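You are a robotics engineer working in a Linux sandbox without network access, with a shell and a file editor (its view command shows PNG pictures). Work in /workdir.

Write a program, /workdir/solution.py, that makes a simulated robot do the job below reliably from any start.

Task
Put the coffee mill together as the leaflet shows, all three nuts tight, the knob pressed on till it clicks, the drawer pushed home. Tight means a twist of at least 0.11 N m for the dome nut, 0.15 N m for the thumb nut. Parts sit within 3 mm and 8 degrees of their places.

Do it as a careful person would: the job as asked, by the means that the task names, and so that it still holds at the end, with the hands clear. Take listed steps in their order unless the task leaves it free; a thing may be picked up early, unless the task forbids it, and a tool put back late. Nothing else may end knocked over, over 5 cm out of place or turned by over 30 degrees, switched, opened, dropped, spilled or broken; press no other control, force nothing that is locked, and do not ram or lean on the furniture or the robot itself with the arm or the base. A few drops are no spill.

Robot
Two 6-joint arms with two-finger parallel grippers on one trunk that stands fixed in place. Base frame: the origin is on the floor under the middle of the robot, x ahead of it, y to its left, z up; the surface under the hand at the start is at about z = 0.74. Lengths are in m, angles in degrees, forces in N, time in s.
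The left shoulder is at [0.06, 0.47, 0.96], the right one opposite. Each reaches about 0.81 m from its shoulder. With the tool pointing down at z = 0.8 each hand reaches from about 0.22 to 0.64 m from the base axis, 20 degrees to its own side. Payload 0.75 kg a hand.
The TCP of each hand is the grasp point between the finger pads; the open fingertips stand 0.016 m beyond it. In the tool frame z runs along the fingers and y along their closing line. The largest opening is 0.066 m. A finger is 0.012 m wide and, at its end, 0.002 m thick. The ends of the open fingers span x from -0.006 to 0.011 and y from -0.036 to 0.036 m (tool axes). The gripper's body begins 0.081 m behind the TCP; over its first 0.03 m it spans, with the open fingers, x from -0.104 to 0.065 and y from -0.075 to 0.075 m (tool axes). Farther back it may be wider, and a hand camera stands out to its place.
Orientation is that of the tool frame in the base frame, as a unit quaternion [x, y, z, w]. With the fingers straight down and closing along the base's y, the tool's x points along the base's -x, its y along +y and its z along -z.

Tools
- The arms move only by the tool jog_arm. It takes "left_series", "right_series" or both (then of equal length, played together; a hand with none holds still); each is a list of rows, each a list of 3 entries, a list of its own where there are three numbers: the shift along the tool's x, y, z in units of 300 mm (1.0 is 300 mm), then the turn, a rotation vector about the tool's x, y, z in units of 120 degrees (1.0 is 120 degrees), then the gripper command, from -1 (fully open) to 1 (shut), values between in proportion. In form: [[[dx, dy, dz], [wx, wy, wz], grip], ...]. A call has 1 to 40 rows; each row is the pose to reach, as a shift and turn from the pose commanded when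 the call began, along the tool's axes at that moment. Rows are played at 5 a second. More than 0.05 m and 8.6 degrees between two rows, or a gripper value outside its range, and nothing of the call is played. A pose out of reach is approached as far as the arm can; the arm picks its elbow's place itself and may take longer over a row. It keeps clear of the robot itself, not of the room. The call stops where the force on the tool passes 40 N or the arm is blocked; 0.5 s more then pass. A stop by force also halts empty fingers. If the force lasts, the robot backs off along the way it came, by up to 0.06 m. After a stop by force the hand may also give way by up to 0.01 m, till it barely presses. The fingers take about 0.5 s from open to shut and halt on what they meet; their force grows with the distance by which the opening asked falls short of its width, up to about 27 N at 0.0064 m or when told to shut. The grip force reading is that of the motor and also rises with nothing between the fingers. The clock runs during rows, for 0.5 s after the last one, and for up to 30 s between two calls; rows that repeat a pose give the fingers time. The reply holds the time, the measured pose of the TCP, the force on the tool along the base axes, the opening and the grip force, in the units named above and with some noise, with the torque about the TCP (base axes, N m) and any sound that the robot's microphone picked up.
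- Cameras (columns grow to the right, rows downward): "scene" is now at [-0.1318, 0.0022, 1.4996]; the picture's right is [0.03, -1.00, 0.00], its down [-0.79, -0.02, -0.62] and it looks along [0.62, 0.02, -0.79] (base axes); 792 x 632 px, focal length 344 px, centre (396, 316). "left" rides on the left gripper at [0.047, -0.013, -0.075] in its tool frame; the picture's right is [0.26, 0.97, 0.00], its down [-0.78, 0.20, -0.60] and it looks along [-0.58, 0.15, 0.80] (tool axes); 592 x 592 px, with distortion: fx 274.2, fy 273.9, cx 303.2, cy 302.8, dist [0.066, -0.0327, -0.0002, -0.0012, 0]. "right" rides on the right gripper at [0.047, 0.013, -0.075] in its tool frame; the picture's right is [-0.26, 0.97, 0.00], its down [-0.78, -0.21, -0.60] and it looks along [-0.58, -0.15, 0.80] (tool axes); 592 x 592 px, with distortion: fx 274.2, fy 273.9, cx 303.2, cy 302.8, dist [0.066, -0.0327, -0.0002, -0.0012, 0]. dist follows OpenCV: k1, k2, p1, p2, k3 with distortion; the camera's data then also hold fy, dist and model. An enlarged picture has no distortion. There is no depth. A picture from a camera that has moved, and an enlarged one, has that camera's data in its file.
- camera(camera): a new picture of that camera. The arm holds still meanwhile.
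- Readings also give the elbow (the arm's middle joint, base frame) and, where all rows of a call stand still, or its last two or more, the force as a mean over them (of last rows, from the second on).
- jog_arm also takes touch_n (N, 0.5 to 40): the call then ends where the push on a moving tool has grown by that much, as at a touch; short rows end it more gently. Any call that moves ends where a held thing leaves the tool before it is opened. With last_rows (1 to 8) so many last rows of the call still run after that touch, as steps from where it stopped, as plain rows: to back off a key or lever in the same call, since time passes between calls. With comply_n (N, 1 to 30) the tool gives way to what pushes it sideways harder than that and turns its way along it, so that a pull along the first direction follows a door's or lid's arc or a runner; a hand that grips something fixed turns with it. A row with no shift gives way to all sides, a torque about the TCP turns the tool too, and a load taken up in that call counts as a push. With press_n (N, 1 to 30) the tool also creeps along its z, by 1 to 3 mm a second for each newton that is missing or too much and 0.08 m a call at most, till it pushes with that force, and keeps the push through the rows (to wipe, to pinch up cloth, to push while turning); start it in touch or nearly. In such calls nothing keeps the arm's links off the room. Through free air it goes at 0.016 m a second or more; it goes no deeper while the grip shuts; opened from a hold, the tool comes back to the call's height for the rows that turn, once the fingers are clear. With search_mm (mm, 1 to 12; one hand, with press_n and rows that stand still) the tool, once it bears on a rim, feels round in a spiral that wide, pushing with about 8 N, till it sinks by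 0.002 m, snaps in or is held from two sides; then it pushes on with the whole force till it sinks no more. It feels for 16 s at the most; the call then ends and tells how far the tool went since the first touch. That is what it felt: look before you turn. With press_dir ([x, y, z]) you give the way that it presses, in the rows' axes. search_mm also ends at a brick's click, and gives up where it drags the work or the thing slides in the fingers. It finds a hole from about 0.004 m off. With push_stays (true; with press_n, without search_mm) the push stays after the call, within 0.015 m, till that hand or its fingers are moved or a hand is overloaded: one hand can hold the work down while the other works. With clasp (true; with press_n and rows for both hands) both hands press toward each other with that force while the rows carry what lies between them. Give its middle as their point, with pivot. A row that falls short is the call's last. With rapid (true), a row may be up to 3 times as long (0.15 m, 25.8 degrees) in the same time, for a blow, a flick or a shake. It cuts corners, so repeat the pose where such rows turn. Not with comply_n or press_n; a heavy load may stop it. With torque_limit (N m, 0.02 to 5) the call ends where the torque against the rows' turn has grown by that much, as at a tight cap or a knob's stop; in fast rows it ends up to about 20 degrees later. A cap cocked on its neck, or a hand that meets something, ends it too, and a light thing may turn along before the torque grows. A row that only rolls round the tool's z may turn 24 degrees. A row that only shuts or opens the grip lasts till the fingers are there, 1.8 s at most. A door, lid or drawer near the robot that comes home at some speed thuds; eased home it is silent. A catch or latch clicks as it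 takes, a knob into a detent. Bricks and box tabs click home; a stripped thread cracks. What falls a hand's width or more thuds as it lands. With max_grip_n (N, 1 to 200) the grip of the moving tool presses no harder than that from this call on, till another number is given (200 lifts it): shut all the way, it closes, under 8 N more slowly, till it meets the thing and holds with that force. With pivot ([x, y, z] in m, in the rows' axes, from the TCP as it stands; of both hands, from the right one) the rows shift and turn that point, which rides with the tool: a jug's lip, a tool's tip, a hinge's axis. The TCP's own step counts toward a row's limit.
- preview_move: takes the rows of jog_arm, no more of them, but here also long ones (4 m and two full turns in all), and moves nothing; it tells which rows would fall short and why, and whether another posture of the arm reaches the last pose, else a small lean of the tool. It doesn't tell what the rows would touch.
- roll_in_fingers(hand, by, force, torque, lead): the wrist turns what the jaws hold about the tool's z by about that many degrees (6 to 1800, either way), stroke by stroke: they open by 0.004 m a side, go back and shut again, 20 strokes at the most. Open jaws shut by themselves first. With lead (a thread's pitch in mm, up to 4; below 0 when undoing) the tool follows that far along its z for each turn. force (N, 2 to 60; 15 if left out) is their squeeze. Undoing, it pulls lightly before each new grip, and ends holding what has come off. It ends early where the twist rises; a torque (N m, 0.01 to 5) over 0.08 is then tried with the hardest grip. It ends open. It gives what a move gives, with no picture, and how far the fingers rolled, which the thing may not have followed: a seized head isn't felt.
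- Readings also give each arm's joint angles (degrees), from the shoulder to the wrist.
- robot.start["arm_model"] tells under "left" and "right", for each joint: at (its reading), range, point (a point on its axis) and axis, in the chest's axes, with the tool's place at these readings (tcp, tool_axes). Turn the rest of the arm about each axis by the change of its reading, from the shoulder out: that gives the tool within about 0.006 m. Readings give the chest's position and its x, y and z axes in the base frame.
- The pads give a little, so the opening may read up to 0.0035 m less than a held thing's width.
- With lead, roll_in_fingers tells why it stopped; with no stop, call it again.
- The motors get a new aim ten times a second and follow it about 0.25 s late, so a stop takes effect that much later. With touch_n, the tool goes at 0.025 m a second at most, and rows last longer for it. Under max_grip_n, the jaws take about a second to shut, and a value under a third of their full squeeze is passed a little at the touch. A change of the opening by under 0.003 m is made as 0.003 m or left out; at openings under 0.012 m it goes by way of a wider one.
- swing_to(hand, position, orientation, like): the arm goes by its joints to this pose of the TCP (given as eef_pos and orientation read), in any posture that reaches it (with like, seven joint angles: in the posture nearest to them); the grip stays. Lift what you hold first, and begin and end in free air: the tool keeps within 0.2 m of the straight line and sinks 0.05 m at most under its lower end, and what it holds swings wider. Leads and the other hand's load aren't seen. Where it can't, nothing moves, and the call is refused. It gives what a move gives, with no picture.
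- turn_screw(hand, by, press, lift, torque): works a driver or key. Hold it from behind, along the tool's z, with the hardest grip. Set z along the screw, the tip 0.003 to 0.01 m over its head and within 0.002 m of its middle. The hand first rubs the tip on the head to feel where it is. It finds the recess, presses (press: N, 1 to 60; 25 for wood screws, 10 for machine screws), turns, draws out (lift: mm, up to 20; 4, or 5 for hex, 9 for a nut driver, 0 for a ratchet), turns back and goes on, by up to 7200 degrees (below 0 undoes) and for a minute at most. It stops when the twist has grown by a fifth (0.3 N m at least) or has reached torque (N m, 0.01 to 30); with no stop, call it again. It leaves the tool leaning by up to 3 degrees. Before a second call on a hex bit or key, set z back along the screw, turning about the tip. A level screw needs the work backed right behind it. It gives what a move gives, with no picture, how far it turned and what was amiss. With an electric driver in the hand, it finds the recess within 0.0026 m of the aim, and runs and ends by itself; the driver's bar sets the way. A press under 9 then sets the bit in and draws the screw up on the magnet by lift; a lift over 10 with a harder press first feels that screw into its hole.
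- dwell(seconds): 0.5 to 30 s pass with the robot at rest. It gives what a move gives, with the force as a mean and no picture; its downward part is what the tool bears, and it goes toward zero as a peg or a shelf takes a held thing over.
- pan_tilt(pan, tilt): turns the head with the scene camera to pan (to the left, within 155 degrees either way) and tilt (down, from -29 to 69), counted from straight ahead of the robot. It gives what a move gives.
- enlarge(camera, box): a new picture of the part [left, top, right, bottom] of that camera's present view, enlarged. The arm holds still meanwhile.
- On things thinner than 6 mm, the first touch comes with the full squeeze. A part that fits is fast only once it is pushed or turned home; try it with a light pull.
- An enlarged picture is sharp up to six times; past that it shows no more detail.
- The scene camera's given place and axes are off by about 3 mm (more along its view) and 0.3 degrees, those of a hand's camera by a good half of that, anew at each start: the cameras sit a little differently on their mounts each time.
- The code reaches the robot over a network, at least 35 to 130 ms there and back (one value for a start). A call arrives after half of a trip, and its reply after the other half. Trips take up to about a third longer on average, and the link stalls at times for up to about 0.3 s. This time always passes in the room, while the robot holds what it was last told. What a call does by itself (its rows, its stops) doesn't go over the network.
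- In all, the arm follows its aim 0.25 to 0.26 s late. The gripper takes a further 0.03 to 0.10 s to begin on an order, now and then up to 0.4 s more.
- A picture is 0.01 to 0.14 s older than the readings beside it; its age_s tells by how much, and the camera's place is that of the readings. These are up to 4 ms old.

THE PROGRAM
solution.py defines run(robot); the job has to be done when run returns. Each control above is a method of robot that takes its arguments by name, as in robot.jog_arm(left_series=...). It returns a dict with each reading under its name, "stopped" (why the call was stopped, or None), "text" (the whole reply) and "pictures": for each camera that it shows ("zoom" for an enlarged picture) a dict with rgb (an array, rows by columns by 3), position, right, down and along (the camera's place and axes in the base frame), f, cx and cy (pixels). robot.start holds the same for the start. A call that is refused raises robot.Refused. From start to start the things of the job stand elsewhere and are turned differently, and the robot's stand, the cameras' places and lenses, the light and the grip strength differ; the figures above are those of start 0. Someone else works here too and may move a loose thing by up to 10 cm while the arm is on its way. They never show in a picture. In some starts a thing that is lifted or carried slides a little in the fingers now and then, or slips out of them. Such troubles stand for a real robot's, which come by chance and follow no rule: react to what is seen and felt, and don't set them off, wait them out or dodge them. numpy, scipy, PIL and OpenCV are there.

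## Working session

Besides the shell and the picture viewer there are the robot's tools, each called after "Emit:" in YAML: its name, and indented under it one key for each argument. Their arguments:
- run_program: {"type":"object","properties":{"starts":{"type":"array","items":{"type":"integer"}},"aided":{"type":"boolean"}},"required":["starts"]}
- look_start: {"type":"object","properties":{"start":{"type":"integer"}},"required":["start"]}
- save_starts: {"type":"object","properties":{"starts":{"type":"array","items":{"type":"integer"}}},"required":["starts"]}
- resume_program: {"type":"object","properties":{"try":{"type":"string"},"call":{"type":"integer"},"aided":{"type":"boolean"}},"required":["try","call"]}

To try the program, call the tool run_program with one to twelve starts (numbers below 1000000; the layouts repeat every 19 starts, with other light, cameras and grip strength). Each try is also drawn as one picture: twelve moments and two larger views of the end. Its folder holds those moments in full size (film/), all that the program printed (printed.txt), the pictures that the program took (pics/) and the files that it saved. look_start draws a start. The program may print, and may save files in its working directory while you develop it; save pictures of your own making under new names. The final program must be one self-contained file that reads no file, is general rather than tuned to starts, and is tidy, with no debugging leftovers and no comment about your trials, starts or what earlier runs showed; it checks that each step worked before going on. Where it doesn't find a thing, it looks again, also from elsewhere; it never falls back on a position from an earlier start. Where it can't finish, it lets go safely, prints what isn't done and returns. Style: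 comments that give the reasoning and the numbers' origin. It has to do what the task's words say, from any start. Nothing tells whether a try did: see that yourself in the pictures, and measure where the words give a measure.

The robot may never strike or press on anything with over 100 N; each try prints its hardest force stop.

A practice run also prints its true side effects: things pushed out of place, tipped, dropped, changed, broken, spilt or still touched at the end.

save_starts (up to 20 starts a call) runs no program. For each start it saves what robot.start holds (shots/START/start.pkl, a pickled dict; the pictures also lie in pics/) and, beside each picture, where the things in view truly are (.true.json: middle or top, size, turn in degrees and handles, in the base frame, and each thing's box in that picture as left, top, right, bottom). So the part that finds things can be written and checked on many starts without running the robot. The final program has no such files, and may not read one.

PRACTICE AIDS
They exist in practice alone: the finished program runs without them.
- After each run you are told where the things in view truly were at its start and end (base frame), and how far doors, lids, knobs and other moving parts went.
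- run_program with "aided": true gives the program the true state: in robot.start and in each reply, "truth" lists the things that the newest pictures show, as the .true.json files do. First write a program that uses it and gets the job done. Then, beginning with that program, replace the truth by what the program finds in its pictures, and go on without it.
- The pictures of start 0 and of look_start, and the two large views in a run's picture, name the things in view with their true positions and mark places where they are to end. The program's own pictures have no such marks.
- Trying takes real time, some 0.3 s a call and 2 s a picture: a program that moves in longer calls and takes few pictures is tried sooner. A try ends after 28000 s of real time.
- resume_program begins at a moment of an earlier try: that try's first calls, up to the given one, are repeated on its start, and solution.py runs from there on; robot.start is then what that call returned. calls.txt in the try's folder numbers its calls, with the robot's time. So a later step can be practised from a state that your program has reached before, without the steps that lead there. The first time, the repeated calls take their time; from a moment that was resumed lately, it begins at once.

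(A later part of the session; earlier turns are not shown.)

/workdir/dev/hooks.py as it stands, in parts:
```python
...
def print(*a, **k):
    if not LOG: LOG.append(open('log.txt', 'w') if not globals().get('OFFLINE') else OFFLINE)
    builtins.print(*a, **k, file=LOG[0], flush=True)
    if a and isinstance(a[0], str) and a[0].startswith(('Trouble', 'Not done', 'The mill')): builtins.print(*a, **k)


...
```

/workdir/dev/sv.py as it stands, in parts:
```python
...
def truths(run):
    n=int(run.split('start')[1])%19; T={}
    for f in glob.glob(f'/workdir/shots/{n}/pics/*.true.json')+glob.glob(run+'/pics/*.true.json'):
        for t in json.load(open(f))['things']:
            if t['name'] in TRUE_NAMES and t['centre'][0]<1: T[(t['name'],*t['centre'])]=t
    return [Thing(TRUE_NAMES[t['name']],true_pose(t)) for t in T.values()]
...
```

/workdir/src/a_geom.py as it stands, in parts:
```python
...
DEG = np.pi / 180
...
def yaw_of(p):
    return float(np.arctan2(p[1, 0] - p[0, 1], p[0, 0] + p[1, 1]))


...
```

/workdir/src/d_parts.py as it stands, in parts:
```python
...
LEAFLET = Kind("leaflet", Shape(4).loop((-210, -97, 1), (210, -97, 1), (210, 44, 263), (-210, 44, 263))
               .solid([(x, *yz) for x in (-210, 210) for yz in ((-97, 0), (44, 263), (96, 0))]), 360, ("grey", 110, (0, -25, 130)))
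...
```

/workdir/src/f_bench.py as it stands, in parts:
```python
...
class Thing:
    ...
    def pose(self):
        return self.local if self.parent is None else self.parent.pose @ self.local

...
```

View /tmp/m.png

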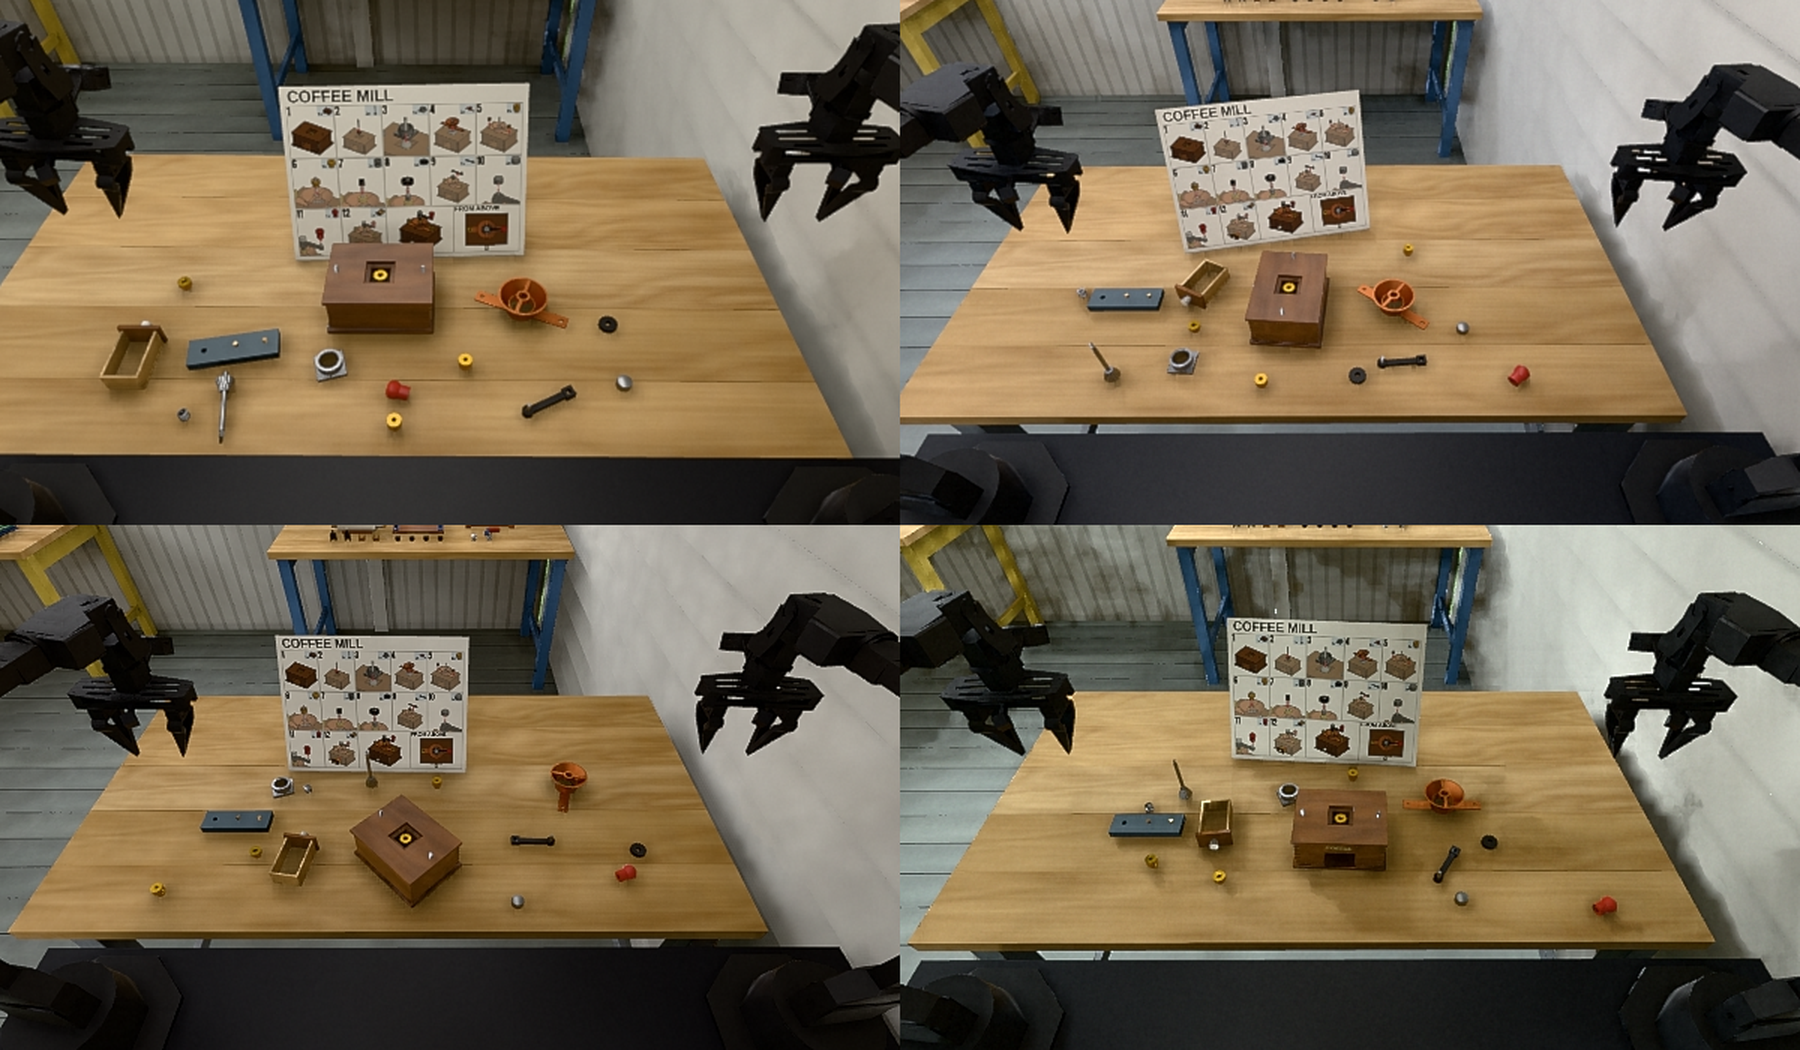

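```bash
cd /workdir; cat dev/rf.py | head -30; cat > /tmp/l.py <<'E'
import sys; sys.path.insert(0,'/workdir/dev')
from sv import *
import builtins
for run in sorted(glob.glob('/workdir/runs/0[345]*_start*')):
    if not os.path.exists(run+'/pics/010_zoom.png') or not os.path.exists(run+'/log.txt'): continue
    l=[l.strip() for l in open(run+'/log.txt') if 'rated leaflet' in l][:1]
    T=[t for t in truths(run) if t.kind is LEAFLET]
    builtins.print(run[-14:],l,[(t.pose[:2,3].round(3).tolist(),round(yaw_of(t.pose)/DEG)) for t in T][:1])
E
python /tmp/l.py; sed -n 125,240p src/c_vision.py
```

```text
"""offline refit: from rf import *; b,pics,doubts,d=load('020_start1',13); show(b,pics,'/tmp/a.png')"""
import sys,json,glob,os
sys.path.insert(0,'/workdir/dev')
from mont import mont
from PIL import Image
exec(''.join(open(f).read() for f in sorted(glob.glob('/workdir/src/*.py')))+open('/workdir/dev/hooks.py').read())
os.makedirs('/tmp/rf',exist_ok=True); os.chdir('/tmp/rf')
def picture(path):
    d=json.load(open(path)); d['rgb']=np.array(Image.open(path[:-5]+'.png').convert('RGB')); return Picture(d)
class A:
    parent=None; pieces=staticmethod(Arm.pieces)
def load(run,n,src=None):
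    d=pickle.load(open(f'/workdir/runs/{run}/fit{n:03d}.pkl','rb'))
    metas={f:json.load(open(f)) for f in glob.glob(f'/workdir/runs/{src or run}/pics/*.json') if 'true' not in f}
    pics=[]
    for i,(P,G,f,c) in enumerate(d['cams']):
        best=min(metas,key=lambda k:norm(np.array(metas[k]['position'])-G[:3,3])*1000+abs(metas[k]['f']-f)+abs(metas[k]['cx']-.5-c[0])+norm(np.array(metas[k]['along'])-G[:3,2])*100)
        p=picture(best); p.pose=P; p.path=best; p.fingers=[(FINGER,at) for at in d['fingers'][i]] if 'fingers' in d else [x for _,Q,g in d['arms'] for x in Arm.pieces(Q,g)[:2]]; pics.append(p)
    b=Bench.__new__(Bench); b.arms=[]
    for side,P,gap in d['arms']:
        a=A(); a.side,a.pose,a.local,a.gap=side,P,P,gap; b.arms.append(a)
    b.things=[Thing(KINDS[k],l) for k,l,_ in d['things']]
    for t,(_,_,p) in zip(b.things,d['things']): t.parent=None if p is None else b.things[p] if isinstance(p,int) else b.arms[p=='right']
    b.robot=type('R',(),dict(pics=0,calls=0,t=0,truth=d['truth']))()
    doubts=[]
    for i,axes,spread,pivot,x in d['doubts']:
        D=Doubt.__new__(Doubt); D.thing,D.axes,D.spread,D.pivot,D.x=b.things[i],axes,spread,pivot,x; doubts.append(D)
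    b.the=lambda k,n=0:[t for t in b.things if t.kind is k][n]
    return b,pics,doubts,d
def applied(doubts):
uns/035_start0 ['rated leaflet 0.32 [806.4  50.3] 0 -90'] []
uns/035_start2 ['rated leaflet 0.41 [781.7 160.2] 0 -79'] []
uns/035_start3 ['rated leaflet 0.43 [800.1  94.2] 0 -76'] []
uns/035_start8 ['rated leaflet 0.34 [769.2  20.7] 0 -81'] []
uns/036_start4 ['rated leaflet 0.44 [651.   37.2] 0 -87'] [([0.647, 0.038], -87)]
uns/036_start5 ['rated leaflet 0.38 [701.9  60.8] 0 -89'] [([0.699, 0.063], -88)]
uns/036_start6 ['rated leaflet 0.45 [791. 148.] 0 -90'] []
uns/036_start7 ['rated leaflet 0.34 [727.5  97.1] 0 -78'] [([0.727, 0.095], -78)]
uns/037_start1 ['rated leaflet 0.4 [761.6 141.5] 0 -89'] []
uns/037_start3 ['rated leaflet 0.43 [800.2  94.1] 0 -76'] []
uns/037_start5 ['rated leaflet 0.38 [701.9  60.8] 0 -89'] [([0.699, 0.063], -88)]
uns/037_start6 ['rated leaflet 0.45 [790.8 147.9] 0 -90'] []
uns/038_start1 ['rated leaflet 0.39 [761.4 141.4] 0 -89'] []
ns/038_start10 ['rated leaflet 0.43 [793.7   2.7] 0 -89'] []
uns/038_start5 ['rated leaflet 0.39 [701.5  60.7] 0 -89'] [([0.699, 0.063], -88)]
uns/038_start6 ['rated leaflet 0.45 [791. 148.] 0 -90'] []
uns/040_start1 ['rated leaflet 0.4 [761.6 141.6] 0 -89'] []
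ns/040_start10 ['rated leaflet 0.44 [793.8   2.7] 0 -89'] []
ns/040_start17 ['rated leaflet 0.33 [771.6   1.4] 0 -94'] []
ns/040_start18 ['rated leaflet 0.44 [824.2 140.3] 0 -85'] []
uns/041_start1 ['rated leaflet 0.38 [761.2 141.4] 0 -89'] []
ns/041_start10 ['rated leaflet 0.44 [793.8   2.6] 0 -89'] []
ns/041_start17 ['rated leaflet 0.33 [771.5   1.8] 0 -94'] []
ns/041_start18 ['rated leaflet 0.44 [824.3 140.3] 0 -85'] []
ns/050_start40 ['rated leaflet 0.39 [774.8 164.3] 0 -79'] []
ns/050_start43 ['rated leaflet 0.38 [1027.6  564.3] 0 -90'] [([0.699, 0.063], -88)]
ns/050_start53 ['rated leaflet 0.33 [759.3 157.3] 0 -91'] [([0.753, 0.157], -91)]
ns/050_start54 ['rated leaflet 0.43 [788.6  41. ] 0 -94'] []
        return along, np.sqrt((total ** 2).sum(2)) / 3


# ---------------------------------------------------------------- fitting

NONE = np.zeros(1)  # for a sight without unknowns


class Sight:
    """One shape in one picture. place(x) gives the shape's pose in the camera's frame for the
    unknowns x; screens lists (shape, place, margin) of the things that may hide it."""

    def __init__(self, picture, shape, place, screens=(), solid=True):
        self.picture, self.shape, self.place = picture, shape, place
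        self.screens = [(shape, place, -0.15 * MM)] * solid + list(screens)
        self.support = 0.0

    def sample(self, x, most=400):
        """Choose the edge points that are in view for the unknowns x."""
        here = self.place(x)
        points, tangents = self.shape.outline(inv(here)[:3, 3])
        seen = carry(here, points)
        pixels = self.picture.pixels(seen)
        keep = (seen[:, 2] > 0.02) & (pixels > 4).all(1) & (pixels < self.picture.size - 5).all(1)
        for shape, place, margin in self.screens:
            back = inv(place(x))
            keep[keep] = ~shape.hides(back[:3, 3], carry(back, seen[keep]), margin)
        index = np.flatnonzero(keep)
        # Points closer than 3 px tell the same thing twice.
        length = np.linalg.norm(self.picture.pixels(carry(here, points[index] + tangents[index] * MM))
                                - pixels[index], axis=1) * self.shape.step
        spacing = max(3.0, length.sum() / most)
        count = np.floor(np.cumsum(np.minimum(length / spacing, 1)) + 1e-6)
        index = index[np.diff(count, prepend=0) > 0]
        self.points, self.tangents = points[index], tangents[index]

    def likeness(self, x, blur, moves=np.zeros((1, 2))):
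        """How well the chosen points lie on the picture's edges, for each move of them in pixels."""
        pixels, normals, _ = self.linearise(x, np.zeros((1, len(x))))
        at = np.clip(np.rint(pixels + moves[:, None]).astype(int), 0, self.picture.size - 1)
        return self.picture.edge_maps(blur)[direction_bins(normals), at[..., 1], at[..., 0]].sum(1) / max(len(pixels), 8)

    def linearise(self, x, steps):
        """Pixels, normals, and the pixels' change for each of the steps of the unknowns."""
        here = self.place(x)
        pixels = self.picture.pixels(carry(here, self.points))
        along = self.picture.pixels(carry(here, self.points + self.tangents * 1e-4)) - pixels
        normals = along[:, ::-1] * [1, -1] / (np.linalg.norm(along, axis=1, keepdims=True) + 1e-12)
        rates = [self.picture.pixels(carry(self.place(x + 0.01 * step), self.points)) - pixels
                 for step in steps]
        return pixels, normals, np.stack(rates, -1) * 100


def direction_bins(normals):
    return np.round(np.arctan2(normals[:, 1], normals[:, 0]) / (np.pi / 8)).astype(int) % 8


def search(sights, x, steps, tries=3000):
    """Coarse fit: draw guesses some steps around x, keep those whose edges meet the picture's, draw closer."""
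    rng = np.random.default_rng(0)
    parts = []
    for sight in sights:
        sight.sample(x, 150)
        if len(sight.points):
            pixels, normals, rates = sight.linearise(x, steps)
            parts.append((sight.picture, pixels, direction_bins(normals), rates.astype(np.float32)))
    if not parts:
        return x
    moment = sum(np.einsum("nik,nil->kl", r, r) for *_, r in parts) / sum(len(r) for *_, r in parts)
    guesses = rng.normal(size=(tries, len(steps))) * 1.2
    first = np.sqrt(np.trace(moment)) / 5
    for blur in [b for b in (16, 8, 4) if b <= 1.5 * first] + [2, 2, 0]:
        score = -0.004 * (guesses ** 2).sum(1)
        for picture, pixels, bins, rates in parts:
            at = np.rint(pixels + np.einsum("nik,gk->gni", rates, guesses.astype(np.float32))).astype(int)
            at = np.clip(at, 0, picture.size - 1)
            score += picture.edge_maps(blur)[bins, at[..., 1], at[..., 0]].sum(1) / sum(len(p[1]) for p in parts)
        best = guesses[np.argsort(-score)[:tries // 30]]
        # New guesses move the edges by about half the blur, and far more in ways that hardly move them.
        scatter = np.linalg.inv(moment * len(steps) / max(blur * 0.7, 1.2) ** 2 + np.eye(len(steps)) * 4)
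        guesses = np.repeat(best, 30, 0)
        guesses[np.arange(len(guesses)) % 30 > 0] += rng.multivariate_normal(
            np.zeros(len(steps)), scatter, len(best) * 29, method="cholesky")
    return x + best[0] @ steps


def refine(sights, x, spread, reaches=(5, 4, 3, 2, 2, 1.5)):
    """Fine fit: pull each edge point to the likeliest edge on its normal, by robust least squares.
    Returns the unknowns and their covariance, and leaves in each sight the share of its
    points that found an edge."""
    for reach in reaches:
        matrix, vector = np.eye(len(x)), -x / spread
        for sight in sights:
            sight.sample(x)
            sight.support = 0.0
            if len(sight.points) < 4:
                continue
            pixels, normals, rates = sight.linearise(x, np.diag(spread))
            along, strength = sight.picture.profiles(pixels, normals, 2 * reach)
            left, middle, right = strength[:, :-2], strength[:, 1:-1], strength[:, 2:]
            merit = np.where((middle >= left) & (middle > right), np.maximum(middle - 1.2, 0), 0)
            merit = merit / (merit + 3) * np.exp(-0.5 * (along[1:-1] / reach) ** 2)
            pick = (np.arange(len(merit)), merit.argmax(1))
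            bend = np.minimum(left[pick] - 2 * middle[pick] + right[pick], -1e-6)
            error = along[1:-1][pick[1]] + np.clip(0.25 * (left[pick] - right[pick]) / bend, -0.3, 0.3)
            weight = merit[pick] / (1 + (2 * error / reach) ** 2)
            sight.support = float(np.mean((merit[pick] > 0.15) & (np.abs(error) < 2)))
            # Neighbours err alike, so a point counts as a measure good to only about 3 px.
            rows = np.einsum("ni,nik->nk", normals, rates) / 3
            matrix += rows.T @ (rows * weight[:, None])
            vector += rows.T @ (weight * error / 3)
        x = x + np.linalg.solve(matrix, vector) * spread
    return x, np.linalg.inv(matrix) * np.outer(spread, spread)
```

```bash
cd /workdir && wc -l src/* && cat dev/build.sh && cat src/g_survey.py
```

```text
   117 src/a_geom.py
   121 src/b_shape.py
   237 src/c_vision.py
   158 src/d_parts.py
   269 src/e_arm.py
   299 src/f_bench.py
   207 src/g_survey.py
   273 src/h_hands.py
   170 src/i_spot.py
   366 src/j_mill.py
   221 src/k_nuts.py
    94 src/l_run.py
  2532 total
#!/bin/bash
# usage: build.sh [dev tail files...]
cd /workdir; cat src/*.py dev/hooks.py "$@" > solution.py; python -m py_compile solution.py && python -c "
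import time;t=time.time();exec(open('/workdir/solution.py').read());print('import',round(time.time()-t,2))"


# ---------------------------------------------------------------- finding things

class Survey:
    """Finds the table, and on it the things whose place is not known."""

    # Large things come first: what they cover is then no longer mistaken for a small thing.
    ROUNDS = ((LEAFLET,), (CASE,), (HOPPER, BLOCK), (DRAWER, KNOB, RING, CRANK),
              (COLLAR, DOME_NUT, SPRING, BUSH, THUMB_NUT, THUMB_NUT), (CONE,))

    def __init__(self, bench):
        self.bench, self.edges, self.refuted = bench, None, []
        self.eye = np.array(bench.robot.start["pictures"]["scene"]["position"])
        bench.things = [Thing(kind) for kinds in self.ROUNDS for kind in kinds]

    def on_table(self, points, margin):
        """Which of the points are over the table, by at least margin."""
        return (points[..., :2] @ self.edges[:, :2].T + self.edges[:, 2] < -margin).all(-1)

    def scene(self):
        """The table as the scene camera sees it, pieced together from four times enlarged tiles."""
        robot = self.bench.robot
        whole = Picture(robot.camera(camera="scene")["pictures"]["scene"])
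        pixels = whole.pixels(carry(inv(whole.pose), list(product((0.18, 0.8), (-0.6, 0.7), (TABLE, TABLE + 0.1)))))
        low, high, tile = np.maximum(pixels.min(0), 0), np.minimum(pixels.max(0), whole.size), whole.size // 4
        count = np.ceil((high - low) / tile).astype(int)
        first = np.clip((low + high - count * tile) // 2, 0, whole.size - count * tile).astype(int)
        tiles = []
        for row, column in np.ndindex(*count[::-1]):
            (left, top), (right, bottom) = first + tile * (column, row), first + tile * (column + 1, row + 1)
            part = robot.enlarge(camera="scene", box=[int(n) for n in (left, top, right, bottom)])["pictures"]["zoom"]
            # Each tile is exposed by itself, so its brighter half is matched to the whole picture.
            small = cv2.resize(part["rgb"], tuple(tile), interpolation=cv2.INTER_AREA) + 1.0
            gains = (whole.rgb[top:bottom, left:right] + 1.0) / small
            gain = np.median(gains[small.sum(2) >= np.median(small.sum(2))], 0)
            tiles.append({**part, "rgb": np.clip(part["rgb"] * gain, 0, 255).astype(np.uint8)})
        rows = [np.hstack([part["rgb"] for part in tiles[n:n + count[0]]]) for n in range(0, len(tiles), count[0])]
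        return Picture({**tiles[0], "rgb": np.vstack(rows)})

    def find_table(self, picture):
        """The table's outline is the hull of the largest stretch of wood."""
        cell = 4 * MM
        wood = (picture.from_above(picture.colours()["wood"], TABLE, cell) > 0.5).astype(np.uint8)
        count, labels, stats, _ = cv2.connectedComponentsWithStats(cv2.morphologyEx(
            cv2.morphologyEx(wood, cv2.MORPH_CLOSE, np.ones((3, 3))), cv2.MORPH_OPEN, np.ones((7, 7))))
        if count < 2:
            raise Trouble("the table is not to be seen")
        self.edges = ConvexHull(np.argwhere(labels == 1 + stats[1:, cv2.CC_STAT_AREA].argmax()) * cell + FIELD[0]).equations

    @staticmethod
    def on_top(top, points):
        return (np.abs(carry(inv(top.pose), points)[..., :2]) < top.kind.shape.high[:2] + 2 * MM).all(-1)

    def perches(self, thing):
        """Where else a thing may be that was taken to be on the table: on a top, in the same line of sight."""
        sight = self.eye - carry(thing.pose, thing.kind.mark)
        for top in self.bench.placed:
            rise = TABLE + TOPS.get(top.kind, 0) - thing.corners[:, 2].min()
            place = shift(*sight * rise / sight[2]) @ thing.pose
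            if top is not thing and rise > 8 * MM and self.on_top(top, carry(place, thing.kind.shape.middle)):
                yield place

    def spots(self, picture, mask, kind, height, top):
        """The few places where a kind's mark may be: peaks of a mask at that height."""
        cell = max(kind.patch / 6, 1.5 * MM)
        share = cv2.GaussianBlur(picture.from_above(mask, TABLE + height, cell), (0, 0), 0.7 * kind.patch / cell)
        peaks = (share > 0.06) & (share >= cv2.dilate(share, np.ones((9, 9))))
        places = (np.argwhere(peaks) * cell + FIELD[0])[np.argsort(-share[peaks])]
        places = np.c_[places, np.full(len(places), TABLE + height)]
        places = places[self.on_top(top, places) if top else self.on_table(places, 0.012)]
        if kind.grips:
            # The parts are within the arms' reach.
            places = places[np.any([np.linalg.norm(places - arm.links.shoulder, axis=1) < 0.83 for arm in self.bench.arms], 0)]
        places = places[:40]
        return [place for n, place in enumerate(places) if all(norm(place - p) > kind.patch for p in places[:n])][:12 if kind is CONE else 6]

    @staticmethod
    def rough(picture, kind, rest, spot):
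        """The best pose with the mark near spot, by trying all turns and shifts in a small picture."""
        shape = kind.shape
        part = picture.around(spot, shape.radius + norm(kind.mark - shape.middle), 70)
        back, rest = inv(part.pose), shift(*-carry(rest, kind.mark)) @ rest
        rates = np.array([part.pixels(carry(back, spot + step)) - part.pixels(carry(back, spot)) for step in np.eye(3)[:2] * MM])
        reach = (0.9 * kind.patch + 3 * MM) / MM
        steps = np.array(list(product(np.linspace(-reach, reach, 15), repeat=2)))
        period = kind.period if lean_of(rest) < DEG or lean_of(rest) > 179 * DEG else 2 * np.pi
        found = []
        # The leaflet faces the robot.
        for yaw in np.arange(-150, -29, 5) * DEG if kind is LEAFLET else np.arange(0, max(period, DEG), 10 * DEG):
            at = standing(*spot, yaw) @ rest
            sight = Sight(part, shape, lambda x, at=at: back @ at)
            sight.sample(NONE, 90)
            scores = sight.likeness(NONE, 4, steps @ rates)
            found.append((scores.max(), shift(*steps[scores.argmax()] * MM) @ at))
        return max(found, key=lambda guess: guess[0])

    def fine(self, picture, kind, guess):
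        """Fit a guess. Tells how well the edges then agree, and the pose."""
        middle = carry(guess, kind.shape.middle)
        part = picture.around(middle, kind.shape.radius, 150)
        back = inv(part.pose)
        doubt = Doubt(Thing(kind, guess), np.array([1, 1, 0]) * (1 + 0.04 * kind.shape.radius / MM), (0, 0, 4), middle)
        screens = [(shape, lambda x, at=back @ at: at, MM) for shape, at in self.bench.obstacles() + picture.fingers]
        sight, whole = (Sight(part, kind.shape, lambda x: back @ doubt.local(x), s) for s in (screens, []))
        x = refine([sight], search([sight], np.zeros(3), np.diag(doubt.spread), 900), doubt.spread, (3, 2, 1.5))[0]
        sight.sample(x, 10 ** 4)
        whole.sample(x, 10 ** 4)
        # What is mostly hidden counts for less, and so does what leaves clear edges unexplained.
        shown = min(len(sight.points) / max(0.6 * len(whole.points), 1), 1)
        drawn = np.zeros(part.rgb.shape[:2], np.uint8)
        drawn[tuple(np.rint(part.pixels(carry(sight.place(x), sight.points))).astype(int).T[::-1])] = 1
        edges = part.edge_maps(0).max(0) ** 4 * cv2.dilate(part.covered([(kind.shape, doubt.local(x))]), np.ones((13, 13)))
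        explained = (edges * cv2.dilate(drawn, np.ones((5, 5)))).sum() / (edges.sum() + 1e-6)
        return sight.likeness(x, 0)[0] * shown * (0.5 + 0.5 * explained), doubt.local(x)

    def find(self, picture, rounds=ROUNDS + ROUNDS[3:], top=None, former=()):
        """Seek in a picture all things whose place is not known: on the table, or on a top. former lists
        the kinds and poses of things that have been seen before."""
        def others():
            return [thing.piece for thing in self.bench.placed if thing is not top]

        colours, floor = picture.colours(), TOPS[top.kind] if top else 0
        for kinds in rounds:
            missing = [thing for thing in self.bench.things if thing.local is None and thing.kind in kinds]
            if not missing:
                continue
            free, found = cv2.dilate(picture.covered(others() + picture.fingers), np.ones((9, 9))) == 0, []
            if top:
                # A top is plain, so whatever differs from it is a candidate.
                free &= picture.covered([top.piece]) > 0
                if not free.any():
                    return
                colours = dict.fromkeys(colours, np.abs(picture.rgb - np.median(picture.rgb[free], 0)).sum(2) > 50)
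            for kind in {thing.kind for thing in missing}:
                guesses = [self.rough(picture, kind, rest, spot) for rest in kind.rests for spot in self.spots(
                    picture, colours[kind.colour] & free, kind, floor + carry(rest, kind.mark)[2], top)]
                guesses += [(np.inf, at) for sort, at in former if sort is kind]
                for _, guess in sorted(guesses, key=lambda guess: -guess[0])[:10]:
                    score, place = self.fine(picture, kind, guess)
                    # Parts mostly stand upright, and a place that a close look has refuted is less likely.
                    score -= 0.04 * (lean_of(place) > 30 * DEG and kind is not KNOB) + 0.1 * sum(
                        sort is kind and norm(offset(at, place)[:3]) < 0.015 for sort, at in self.refuted)
                    found.append((score, kind, place))
            for score, kind, place in sorted(found, key=lambda f: -f[0]):
                thing = next((thing for thing in missing if thing.kind is kind and thing.local is None), None)
                self.rated(score, kind, place, thing)  # dev
                middle = carry(place, [kind.shape.middle])
                taken = any(shape.distance(carry(inv(at), middle), 1) < 4 * MM for shape, at in others())
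                # True fits score 0.4 to 0.8, the leaflet with its print 0.33 or more; false ones stay under 0.3.
                if thing and not taken and score > (0.2 if kind is LEAFLET else 0.32):
                    thing.local = place

    @property
    def missing(self):
        return [thing for thing in self.bench.things if thing.local is None]

    def overview(self):
        """Forget where the loose things were, and find them anew with the scene camera."""
        bench, case = self.bench, self.bench.the(CASE)
        for arm in bench.arms:
            bench.park(arm)
        bench.tell(bench.robot.pan_tilt(pan=0, tilt=48))
        picture = self.scene()
        if self.edges is None:
            self.find_table(picture)
        loose = {thing: thing.local for thing in bench.placed if thing.parent is None and thing.kind.grips}
        riders = [thing for thing in bench.things if thing is not case and thing.rides_on(case)]
        bench.things = [thing for thing in bench.things if thing not in riders]
        for thing in loose:
            thing.local = None
        self.find(picture, self.ROUNDS[:2])
        bench.things += riders
        if case in loose:
            # The mill may hide much of the case, and it looks the same from both ends.
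            flips = [loose[case]] if case.local is None else [case.local, case.local @ spin(z=np.pi)]
            case.local = min(flips, key=lambda flip: abs(offset(flip, loose[case])[5]))
        if case.local is None:
            raise Trouble("the case is not to be seen")
        bench.see_opening(picture)
        self.find(picture, former=[(thing.kind, inv(bench.scene_error) @ at) for thing, at in loose.items()])
        for thing in loose.keys() & set(self.missing):
            # What is merely hidden now still is where it was.
            if bench.shown(picture, thing.kind.shape, loose[thing]) < 0.7:
                thing.local = loose[thing]
        for thing in bench.placed:
            if thing.parent is None and (thing not in loose or thing.local is not loose[thing]) and thing.kind.grips:
                thing.local = bench.scene_error @ thing.local

    def look_closer(self):
        """Seek what is still missing with the hand cameras: in the blind spots, then on the tops."""
        bench = self.bench
        tops = [(top.pose[:3, 3] + UP * TOPS[top.kind], top) for top in bench.placed if top.kind in TOPS]
        for point, top in [(point, None) for point in self.blind_spots()] + tops:
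            for arm in sorted(bench.arms, key=lambda arm: norm(arm.links.shoulder - point)):
                tool = bench.viewpoint(arm, point, 0.2, tilt=5 * DEG) if any(t.kind.grips for t in self.missing) else None
                if tool is not None:
                    bench.travel(arm, tool)
                    self.find(bench.snap(arm), top=top)

    def blind_spots(self):
        """Where the scene camera cannot look: behind the taller things, and at the foot of the platform."""
        eye = self.eye
        tops = [carry(thing.pose, thing.kind.shape.middle * [1, 1, 0]) + UP * height for thing in self.bench.placed
                for kind, height in ((CASE, 0.11), (HOPPER, 0.05), (DRAWER, 0.05)) if thing.kind is kind and thing.parent is None]
        return [eye + (top - eye) * (eye[2] - TABLE) / (eye[2] - top[2]) for top in tops] + [
            np.array([0.24, y, TABLE]) for y in (0.35, 0.1, -0.1, -0.35)]
```

```bash
cd /workdir && cat src/l_run.py src/i_spot.py
```

```text
# ---------------------------------------------------------------- the job

class Job:
    TRIES = 6  # for each step

    def __init__(self, robot):
        self.bench = Bench(robot)
        self.survey = Survey(self.bench)
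        self.hands = Hands(self.bench, self.survey)
        self.spot, self.mill = WorkSpot(self.hands), Mill(self.hands)
        self.nuts = Nuts(self.mill)

    def steps(self):
        """The leaflet's steps in their order. Each checks its own result, and can be begun again."""
        def parts(*kinds):
            return [(f"the {kind.name} put in", partial(self.mill.add, kind)) for kind in kinds]

        return [("the parts found", self.look_round), ("the case set within reach", self.spot.place_case),
                *parts(CONE, RING, HOPPER),
                ("the first thumb nut tight", partial(self.nuts.thumb_nut, 0)),
                ("the second thumb nut tight", partial(self.nuts.thumb_nut, 1)),
                *parts(BUSH, SPRING, COLLAR, CRANK),
                ("the dome nut tight", self.nuts.dome_nut), ("the knob pressed on", self.mill.press_knob),
                ("the drawer pushed home", self.mill.push_drawer)]

    def look_round(self):
        for arm in self.bench.arms:
            arm.hold()
        self.survey.overview()
        self.bench.calibrate()
        self.survey.look_closer()

    def clear_hands(self):
        """Set down what a hand still holds, note what it has lost, and take the hands out of the work."""
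        # The hand that leans most may be under the other one.
        for arm in sorted(self.bench.arms, key=lambda arm: lean_of(arm.pose)):
            arm.hold()
            thing = next((thing for thing in self.bench.things if thing.parent is arm), None)
            if thing is None:
                if not self.bench.parked(arm):
                    self.hands.let_go(arm)
            elif thing.kind is CASE:
                self.hands.release(thing)
            elif arm.gap > 3 * MM:
                if thing.kind is DRAWER:
                    self.mill.back_out(thing)
                self.bench.retreat(arm)
                self.hands.see_held(thing)
                self.hands.put_back(thing)
            else:
                # What slipped out over its seat may have dropped into it.
                seats = [seat for seat in self.mill.seats.get(thing.kind, []) if norm(offset(seat.pose(), thing.pose)[:2]) < 0.01]
                if seats:
                    seats[0].assume(thing, seats[0].rest)
                else:
                    thing.parent = thing.local = None
                self.hands.let_go(arm)

    def recover(self):
        self.clear_hands()
        self.survey.overview()
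        self.survey.look_closer()

    def attempt(self, step):
        """Tells whether a step came off."""
        for count in range(self.TRIES):
            try:
                if count:
                    self.recover()
                step()
                return True
            except Exception as trouble:  # whatever went wrong, the hands have to be cleared
                print(f"Trouble: {trouble}.")
                if not isinstance(trouble, Trouble): print('Trouble', traceback.format_exc())  # dev
        return False

    def finish(self):
        self.clear_hands()
        for arm in self.bench.arms:
            self.bench.park(arm)

    def run(self, first=0):
        steps = self.steps()[first:]
        while steps and self.attempt(steps[0][1]):
            self.mill.checkpoint(f's{len(self.steps()) - len(steps) + 1:02d}')  # dev
            steps.pop(0)
        self.attempt(self.finish)
        print("Not done: " + ", ".join(name for name, _ in steps) + "." if steps else "The mill is put together.")


def run(robot):
    Job(robot).run()


# ---------------------------------------------------------------- the work spot

LEAD_IN = 0.035  # how far above the first touch a part is measured and lined up
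# A thumb nut's fingers pass the hopper only within this turn of closing across the ear, camera outward.
THUMB_AZIMUTHS, THUMB_STROKE, DOME_STROKE = np.array([-6, 0, 6]) * DEG, 33 * DEG, 44 * DEG
DRAWER_HOME = shift(0, -0.062, 0.01)  # in the case's frame
DRAWER_DEPTH, DRAWER_LEFT, DRAWER_RUN_UP = 0.0865, 0.04, 0.022  # its box; what the push does of that; the way before the mouth
DRAWER_GRIPS = grips((0, 24, 27), 56.6, (90,), (28, 34, 40))  # leaning back so as to clear the hopper; the camera faces the case
# The open fingertips on the drawer's front, each side of its knob, with the hand leaning away from the case.
DRAWER_PUSHES = grips((0, -7.4, 18), 20, (90,), (36, 42, 48), TIPS - (5 * MM, 0, 0))
KNOB_PRESSES = grips((0, 0, 34), 0, tilts=(0, 15), pad=TIPS)


def nut_tools(x, z, turns):
    """Upright tool poses at a place in the case's frame, with the camera outward and turned from there."""
    return np.array([standing(x, 0, z, turn + np.pi * (x > 0)) @ spin(y=np.pi) for turn in turns])


def stroke_effort(arm, tools, stroke):
    """The mean effort of strokes to both sides of each tool pose. The last joint cannot go on past its end."""
    effort = np.mean([Hands.effort(arm, tools @ spin(z=way * stroke), LEAD_IN) for way in (-1, 0, 1)], 0)
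    return np.where(np.abs(arm.links.inverse(tools)[..., 5]) + stroke < np.pi, effort, np.inf)


def least_effort(arm, cases, *stages):
    """For each pose of the case, the mean effort over the stages with the best of the tool poses that each lists."""
    return np.mean([Hands.effort(arm, cases[:, None] @ tools, LEAD_IN) for tools in stages], 0).min(1)


def drawer_slant(arm, cases):
    """The share of the drawer's way that runs away from an arm's shoulder, for any array of the case's poses.
    It is taken at the wrist, which is 0.19 m before the case's middle while the drawer goes in."""
    outward = (cases @ shift(y=-0.19))[..., :2, 3] - arm.links.shoulder[:2]
    return (outward * cases[..., :2, 1]).sum(-1) / np.linalg.norm(outward, axis=-1)


def drawer_effort(arm, cases):
    """How hard an arm finds it to put the drawer in and push it home. That is done by a swing of the waist."""
    holds, pushes = (DRAWER_HOME @ np.array([grip.tool for grip in grips]) for grips in (DRAWER_GRIPS, DRAWER_PUSHES))
    return (least_effort(arm, cases, shift(y=-DRAWER_DEPTH - DRAWER_RUN_UP) @ holds, shift(y=-DRAWER_LEFT) @ holds)
            + least_effort(arm, cases, shift(y=-DRAWER_LEFT - 0.02) @ pushes, pushes) / 2 + (drawer_slant(arm, cases) / 0.18) ** 2)


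def level(goal, p):
    """The pose p slid over the table to the place and yaw of goal."""
    return nudged(p, np.r_[goal[:2, 3] - p[:2, 3], 0, 0, 0, wrap(yaw_of(goal) - yaw_of(p))])


class WorkSpot:
    """The arms reach down only onto a small part of the table, so the case is brought there first."""

    def __init__(self, hands):
        self.hands, self.bench, self.survey = hands, hands.bench, hands.survey
        self.case = self.bench.the(CASE)

    def costs(self, spots):
        """How hard the job is with the case at each of the spots. The nuts need the hand upright;
        the other parts should be in reach of both hands."""
        def strokes(x, z, turns, stroke):
            return np.min([stroke_effort(arm, spots[:, None] @ nut_tools(x, z, turns), stroke) for arm in arms], (0, 2))

        arms = self.bench.arms
        costs = sum(strokes(x, 0.111, THUMB_AZIMUTHS, THUMB_STROKE) for x in (-0.07, 0.07))
        costs += strokes(0, 0.185, np.arange(0, 360, 30) * DEG, DOME_STROKE)
        # The opening had best face the hand that reaches the drawer: the finished mill hinders a handover.
        drawer = self.bench.the(DRAWER).local
        tools = (np.eye(4) if drawer is None else drawer) @ np.array([grip.tool for grip in DRAWER.grips])
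        costs += np.min([drawer_effort(arm, spots) + min(Hands.effort(arm, tools, HOVER).min() / 3, 4) for arm in arms], 0)
        small = shift(z=0.176) @ np.array([grip.tool for grip in SPRING.grips])
        return costs + sum(np.minimum(least_effort(arm, spots, small), 3) for arm in arms)

    def runway_free(self, spot):
        """Whether the drawer can be lined up before the case without moving what is not the mill's."""
        drawer = spot @ DRAWER_HOME @ shift(y=-DRAWER_DEPTH - DRAWER_RUN_UP)
        fixed = [thing.piece for thing in self.bench.placed if not thing.kind.grips]
        return gap_between([(DRAWER.shape, drawer), (HAND, drawer @ DRAWER_GRIPS[0].tool)], fixed, 0.015) >= 0.015

    def sweep(self, goal):
        """Poses of the case as it is slid, with some more for the 15 degrees that it lags in a turn."""
        lag = spin(z=np.clip(-offset(self.case.pose, goal)[5], -15 * DEG, 15 * DEG))
        return [(CASE.shape, p @ turn) for p in between(self.case.pose, goal, 6) for turn in (np.eye(4), lag)]

    def in_the_way(self, goal):
        sweep = self.sweep(goal)
        return [thing for thing in self.bench.placed if thing is not self.case and (
            gap_between([thing.piece], sweep[-2:-1], 0.03) < 0.03 or gap_between([thing.piece], sweep, 0.015) < 0.015)]

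    @staticmethod
    def grown(spot, thing):
        """The tall parts that will be on the case at a spot by the time that a thing is needed."""
        count = 0 if thing.kind is CONE else 3 if thing.kind in (KNOB, DRAWER) else 2
        return [(kind.shape, spot @ shift(z=z)) for kind, z in ((CONE, 0.06), (HOPPER, 0.08), (CRANK, 0.152))[:count]]

    def make_room(self):
        """Move the parts away that no hand could get at once the mill has grown beside them."""
        for thing in self.bench.placed:
            if thing.kind.grips and thing is not self.case and norm(offset(thing.pose, self.case.pose)[:2]) < 0.28:
                grown = self.grown(self.case.pose, thing)
                target = Target([thing.pose], grips=thing.kind.grips_at(thing.pose), shun=grown + [self.case.piece])
                if self.hands.plan(thing, None, target, 4, alone=True) is None and self.hands.plan(thing, None, target._replace(shun=()), 4, alone=True):
                    self.hands.set_aside(thing, shun=grown)

    def slide_plan(self, goal):
        """A grip with which one arm can slide the case all the way to goal, or None."""
        here = self.case.pose
        plan = self.hands.plan(self.case, here, Target([goal]), alone=True)
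        if plan is not None:
            overshoot = spin(z=np.clip(offset(here, goal)[5], -20 * DEG, 20 * DEG))
            tools = np.array([here, *between(here, goal, 8), goal @ overshoot]) @ plan.grip.tool
            postures = plan.arm.links.inverse(tools)
            if np.isfinite(plan.arm.strain(tools)).all() and np.abs(np.diff(postures, axis=0)).max() < 90 * DEG:
                return plan
        return None

    def choose(self, slack):
        """How to slide the case next, and what is in the way; None if it stands within slack of the best."""
        def on_table(spot, margin):
            return self.survey.on_table(carry(spot, CASE.shape.corners), margin).all()

        here = self.case.pose
        spots = [standing(x, y, TABLE, (end + yaw) * DEG) for x in np.arange(0.3, 0.43, 0.02) for y in np.arange(-0.15, 0.151, 0.03)
                 for end in (0, 180) for yaw in range(-45, 46, 15)]
        spots = np.array([spot for spot in spots if on_table(spot, 0.003) and self.runway_free(spot)])
        # The case will miss its spot by about 5 mm and 4 degrees.
        costs = np.mean([self.costs(shift(y=aside * MM) @ spots @ spin(z=turn * DEG)) for aside, turn in product((-5, 5), (-4, 4))], 0)
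        if self.costs(here[None])[0] < costs.min() + slack and self.runway_free(here):
            return None
        costs += [3 * norm(step[:3]) + 0.4 * norm(step[3:]) for step in (offset(here, spot) for spot in spots)]
        # Where no arm can do it in one go, the case goes part of the way first.
        for share in ([1] * 6, [1, 1, 1, 0, 0, 0.5], [1, 1, 1, 0, 0, 0], [0.5] * 6):
            choices = []
            for index in np.argsort(costs)[:40]:
                if costs[index] > min([costs.min() + 2.5] + [cost for cost, *_ in choices]):
                    break
                goal = nudged(here, offset(here, spots[index]) * share)
                plan = self.slide_plan(goal)
                if plan is not None and on_table(goal, -0.015):
                    blockers = self.in_the_way(goal)
                    if all(thing.kind.grips for thing in blockers):
                        choices.append((costs[index] + 0.7 * len(blockers), plan, blockers))
            if choices:
                return min(choices, key=lambda choice: choice[0])[1:]
        raise Trouble("no arm can move the case within reach")

    def place_case(self):
        """Slide the case to the work spot. It is too heavy to be lifted."""
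        case = self.case
        for count in range(6):
            self.bench.face_case()
            choice = self.choose(1.5 + 0.7 * count)
            if choice is None:
                return self.make_room()
            plan, blockers = choice
            print('slide', plan.arm.side, plan.goal[:3, 3] / MM, yaw_of(plan.goal) / DEG, [t.kind.name for t in blockers])  # dev
            for thing in blockers:
                self.hands.set_aside(thing, self.sweep(plan.goal), self.grown(plan.goal, thing))
            self.hands.pick(case, plan)
            for _ in range(3):
                # The case turns less than the hand, so it is measured and the rest is made up.
                plan.arm.line(level(plan.goal, case.pose) @ inv(case.local), 0.06)
                if self.bench.measure([self.bench.snap(plan.arm)], [Doubt(case, 2, (1, 1, 8), PAD)])[case] < 0.5:
                    raise Trouble("the case slipped from the jaws")
                if abs(offset(case.pose, plan.goal)[5]) < 4 * DEG:
                    break
            self.hands.release(case)
            case.local = standing(*case.local[:2, 3], TABLE, yaw_of(case.local))
            self.hands.close_look(plan.arm, case, 5)
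        raise Trouble("the case does not get within reach")
```

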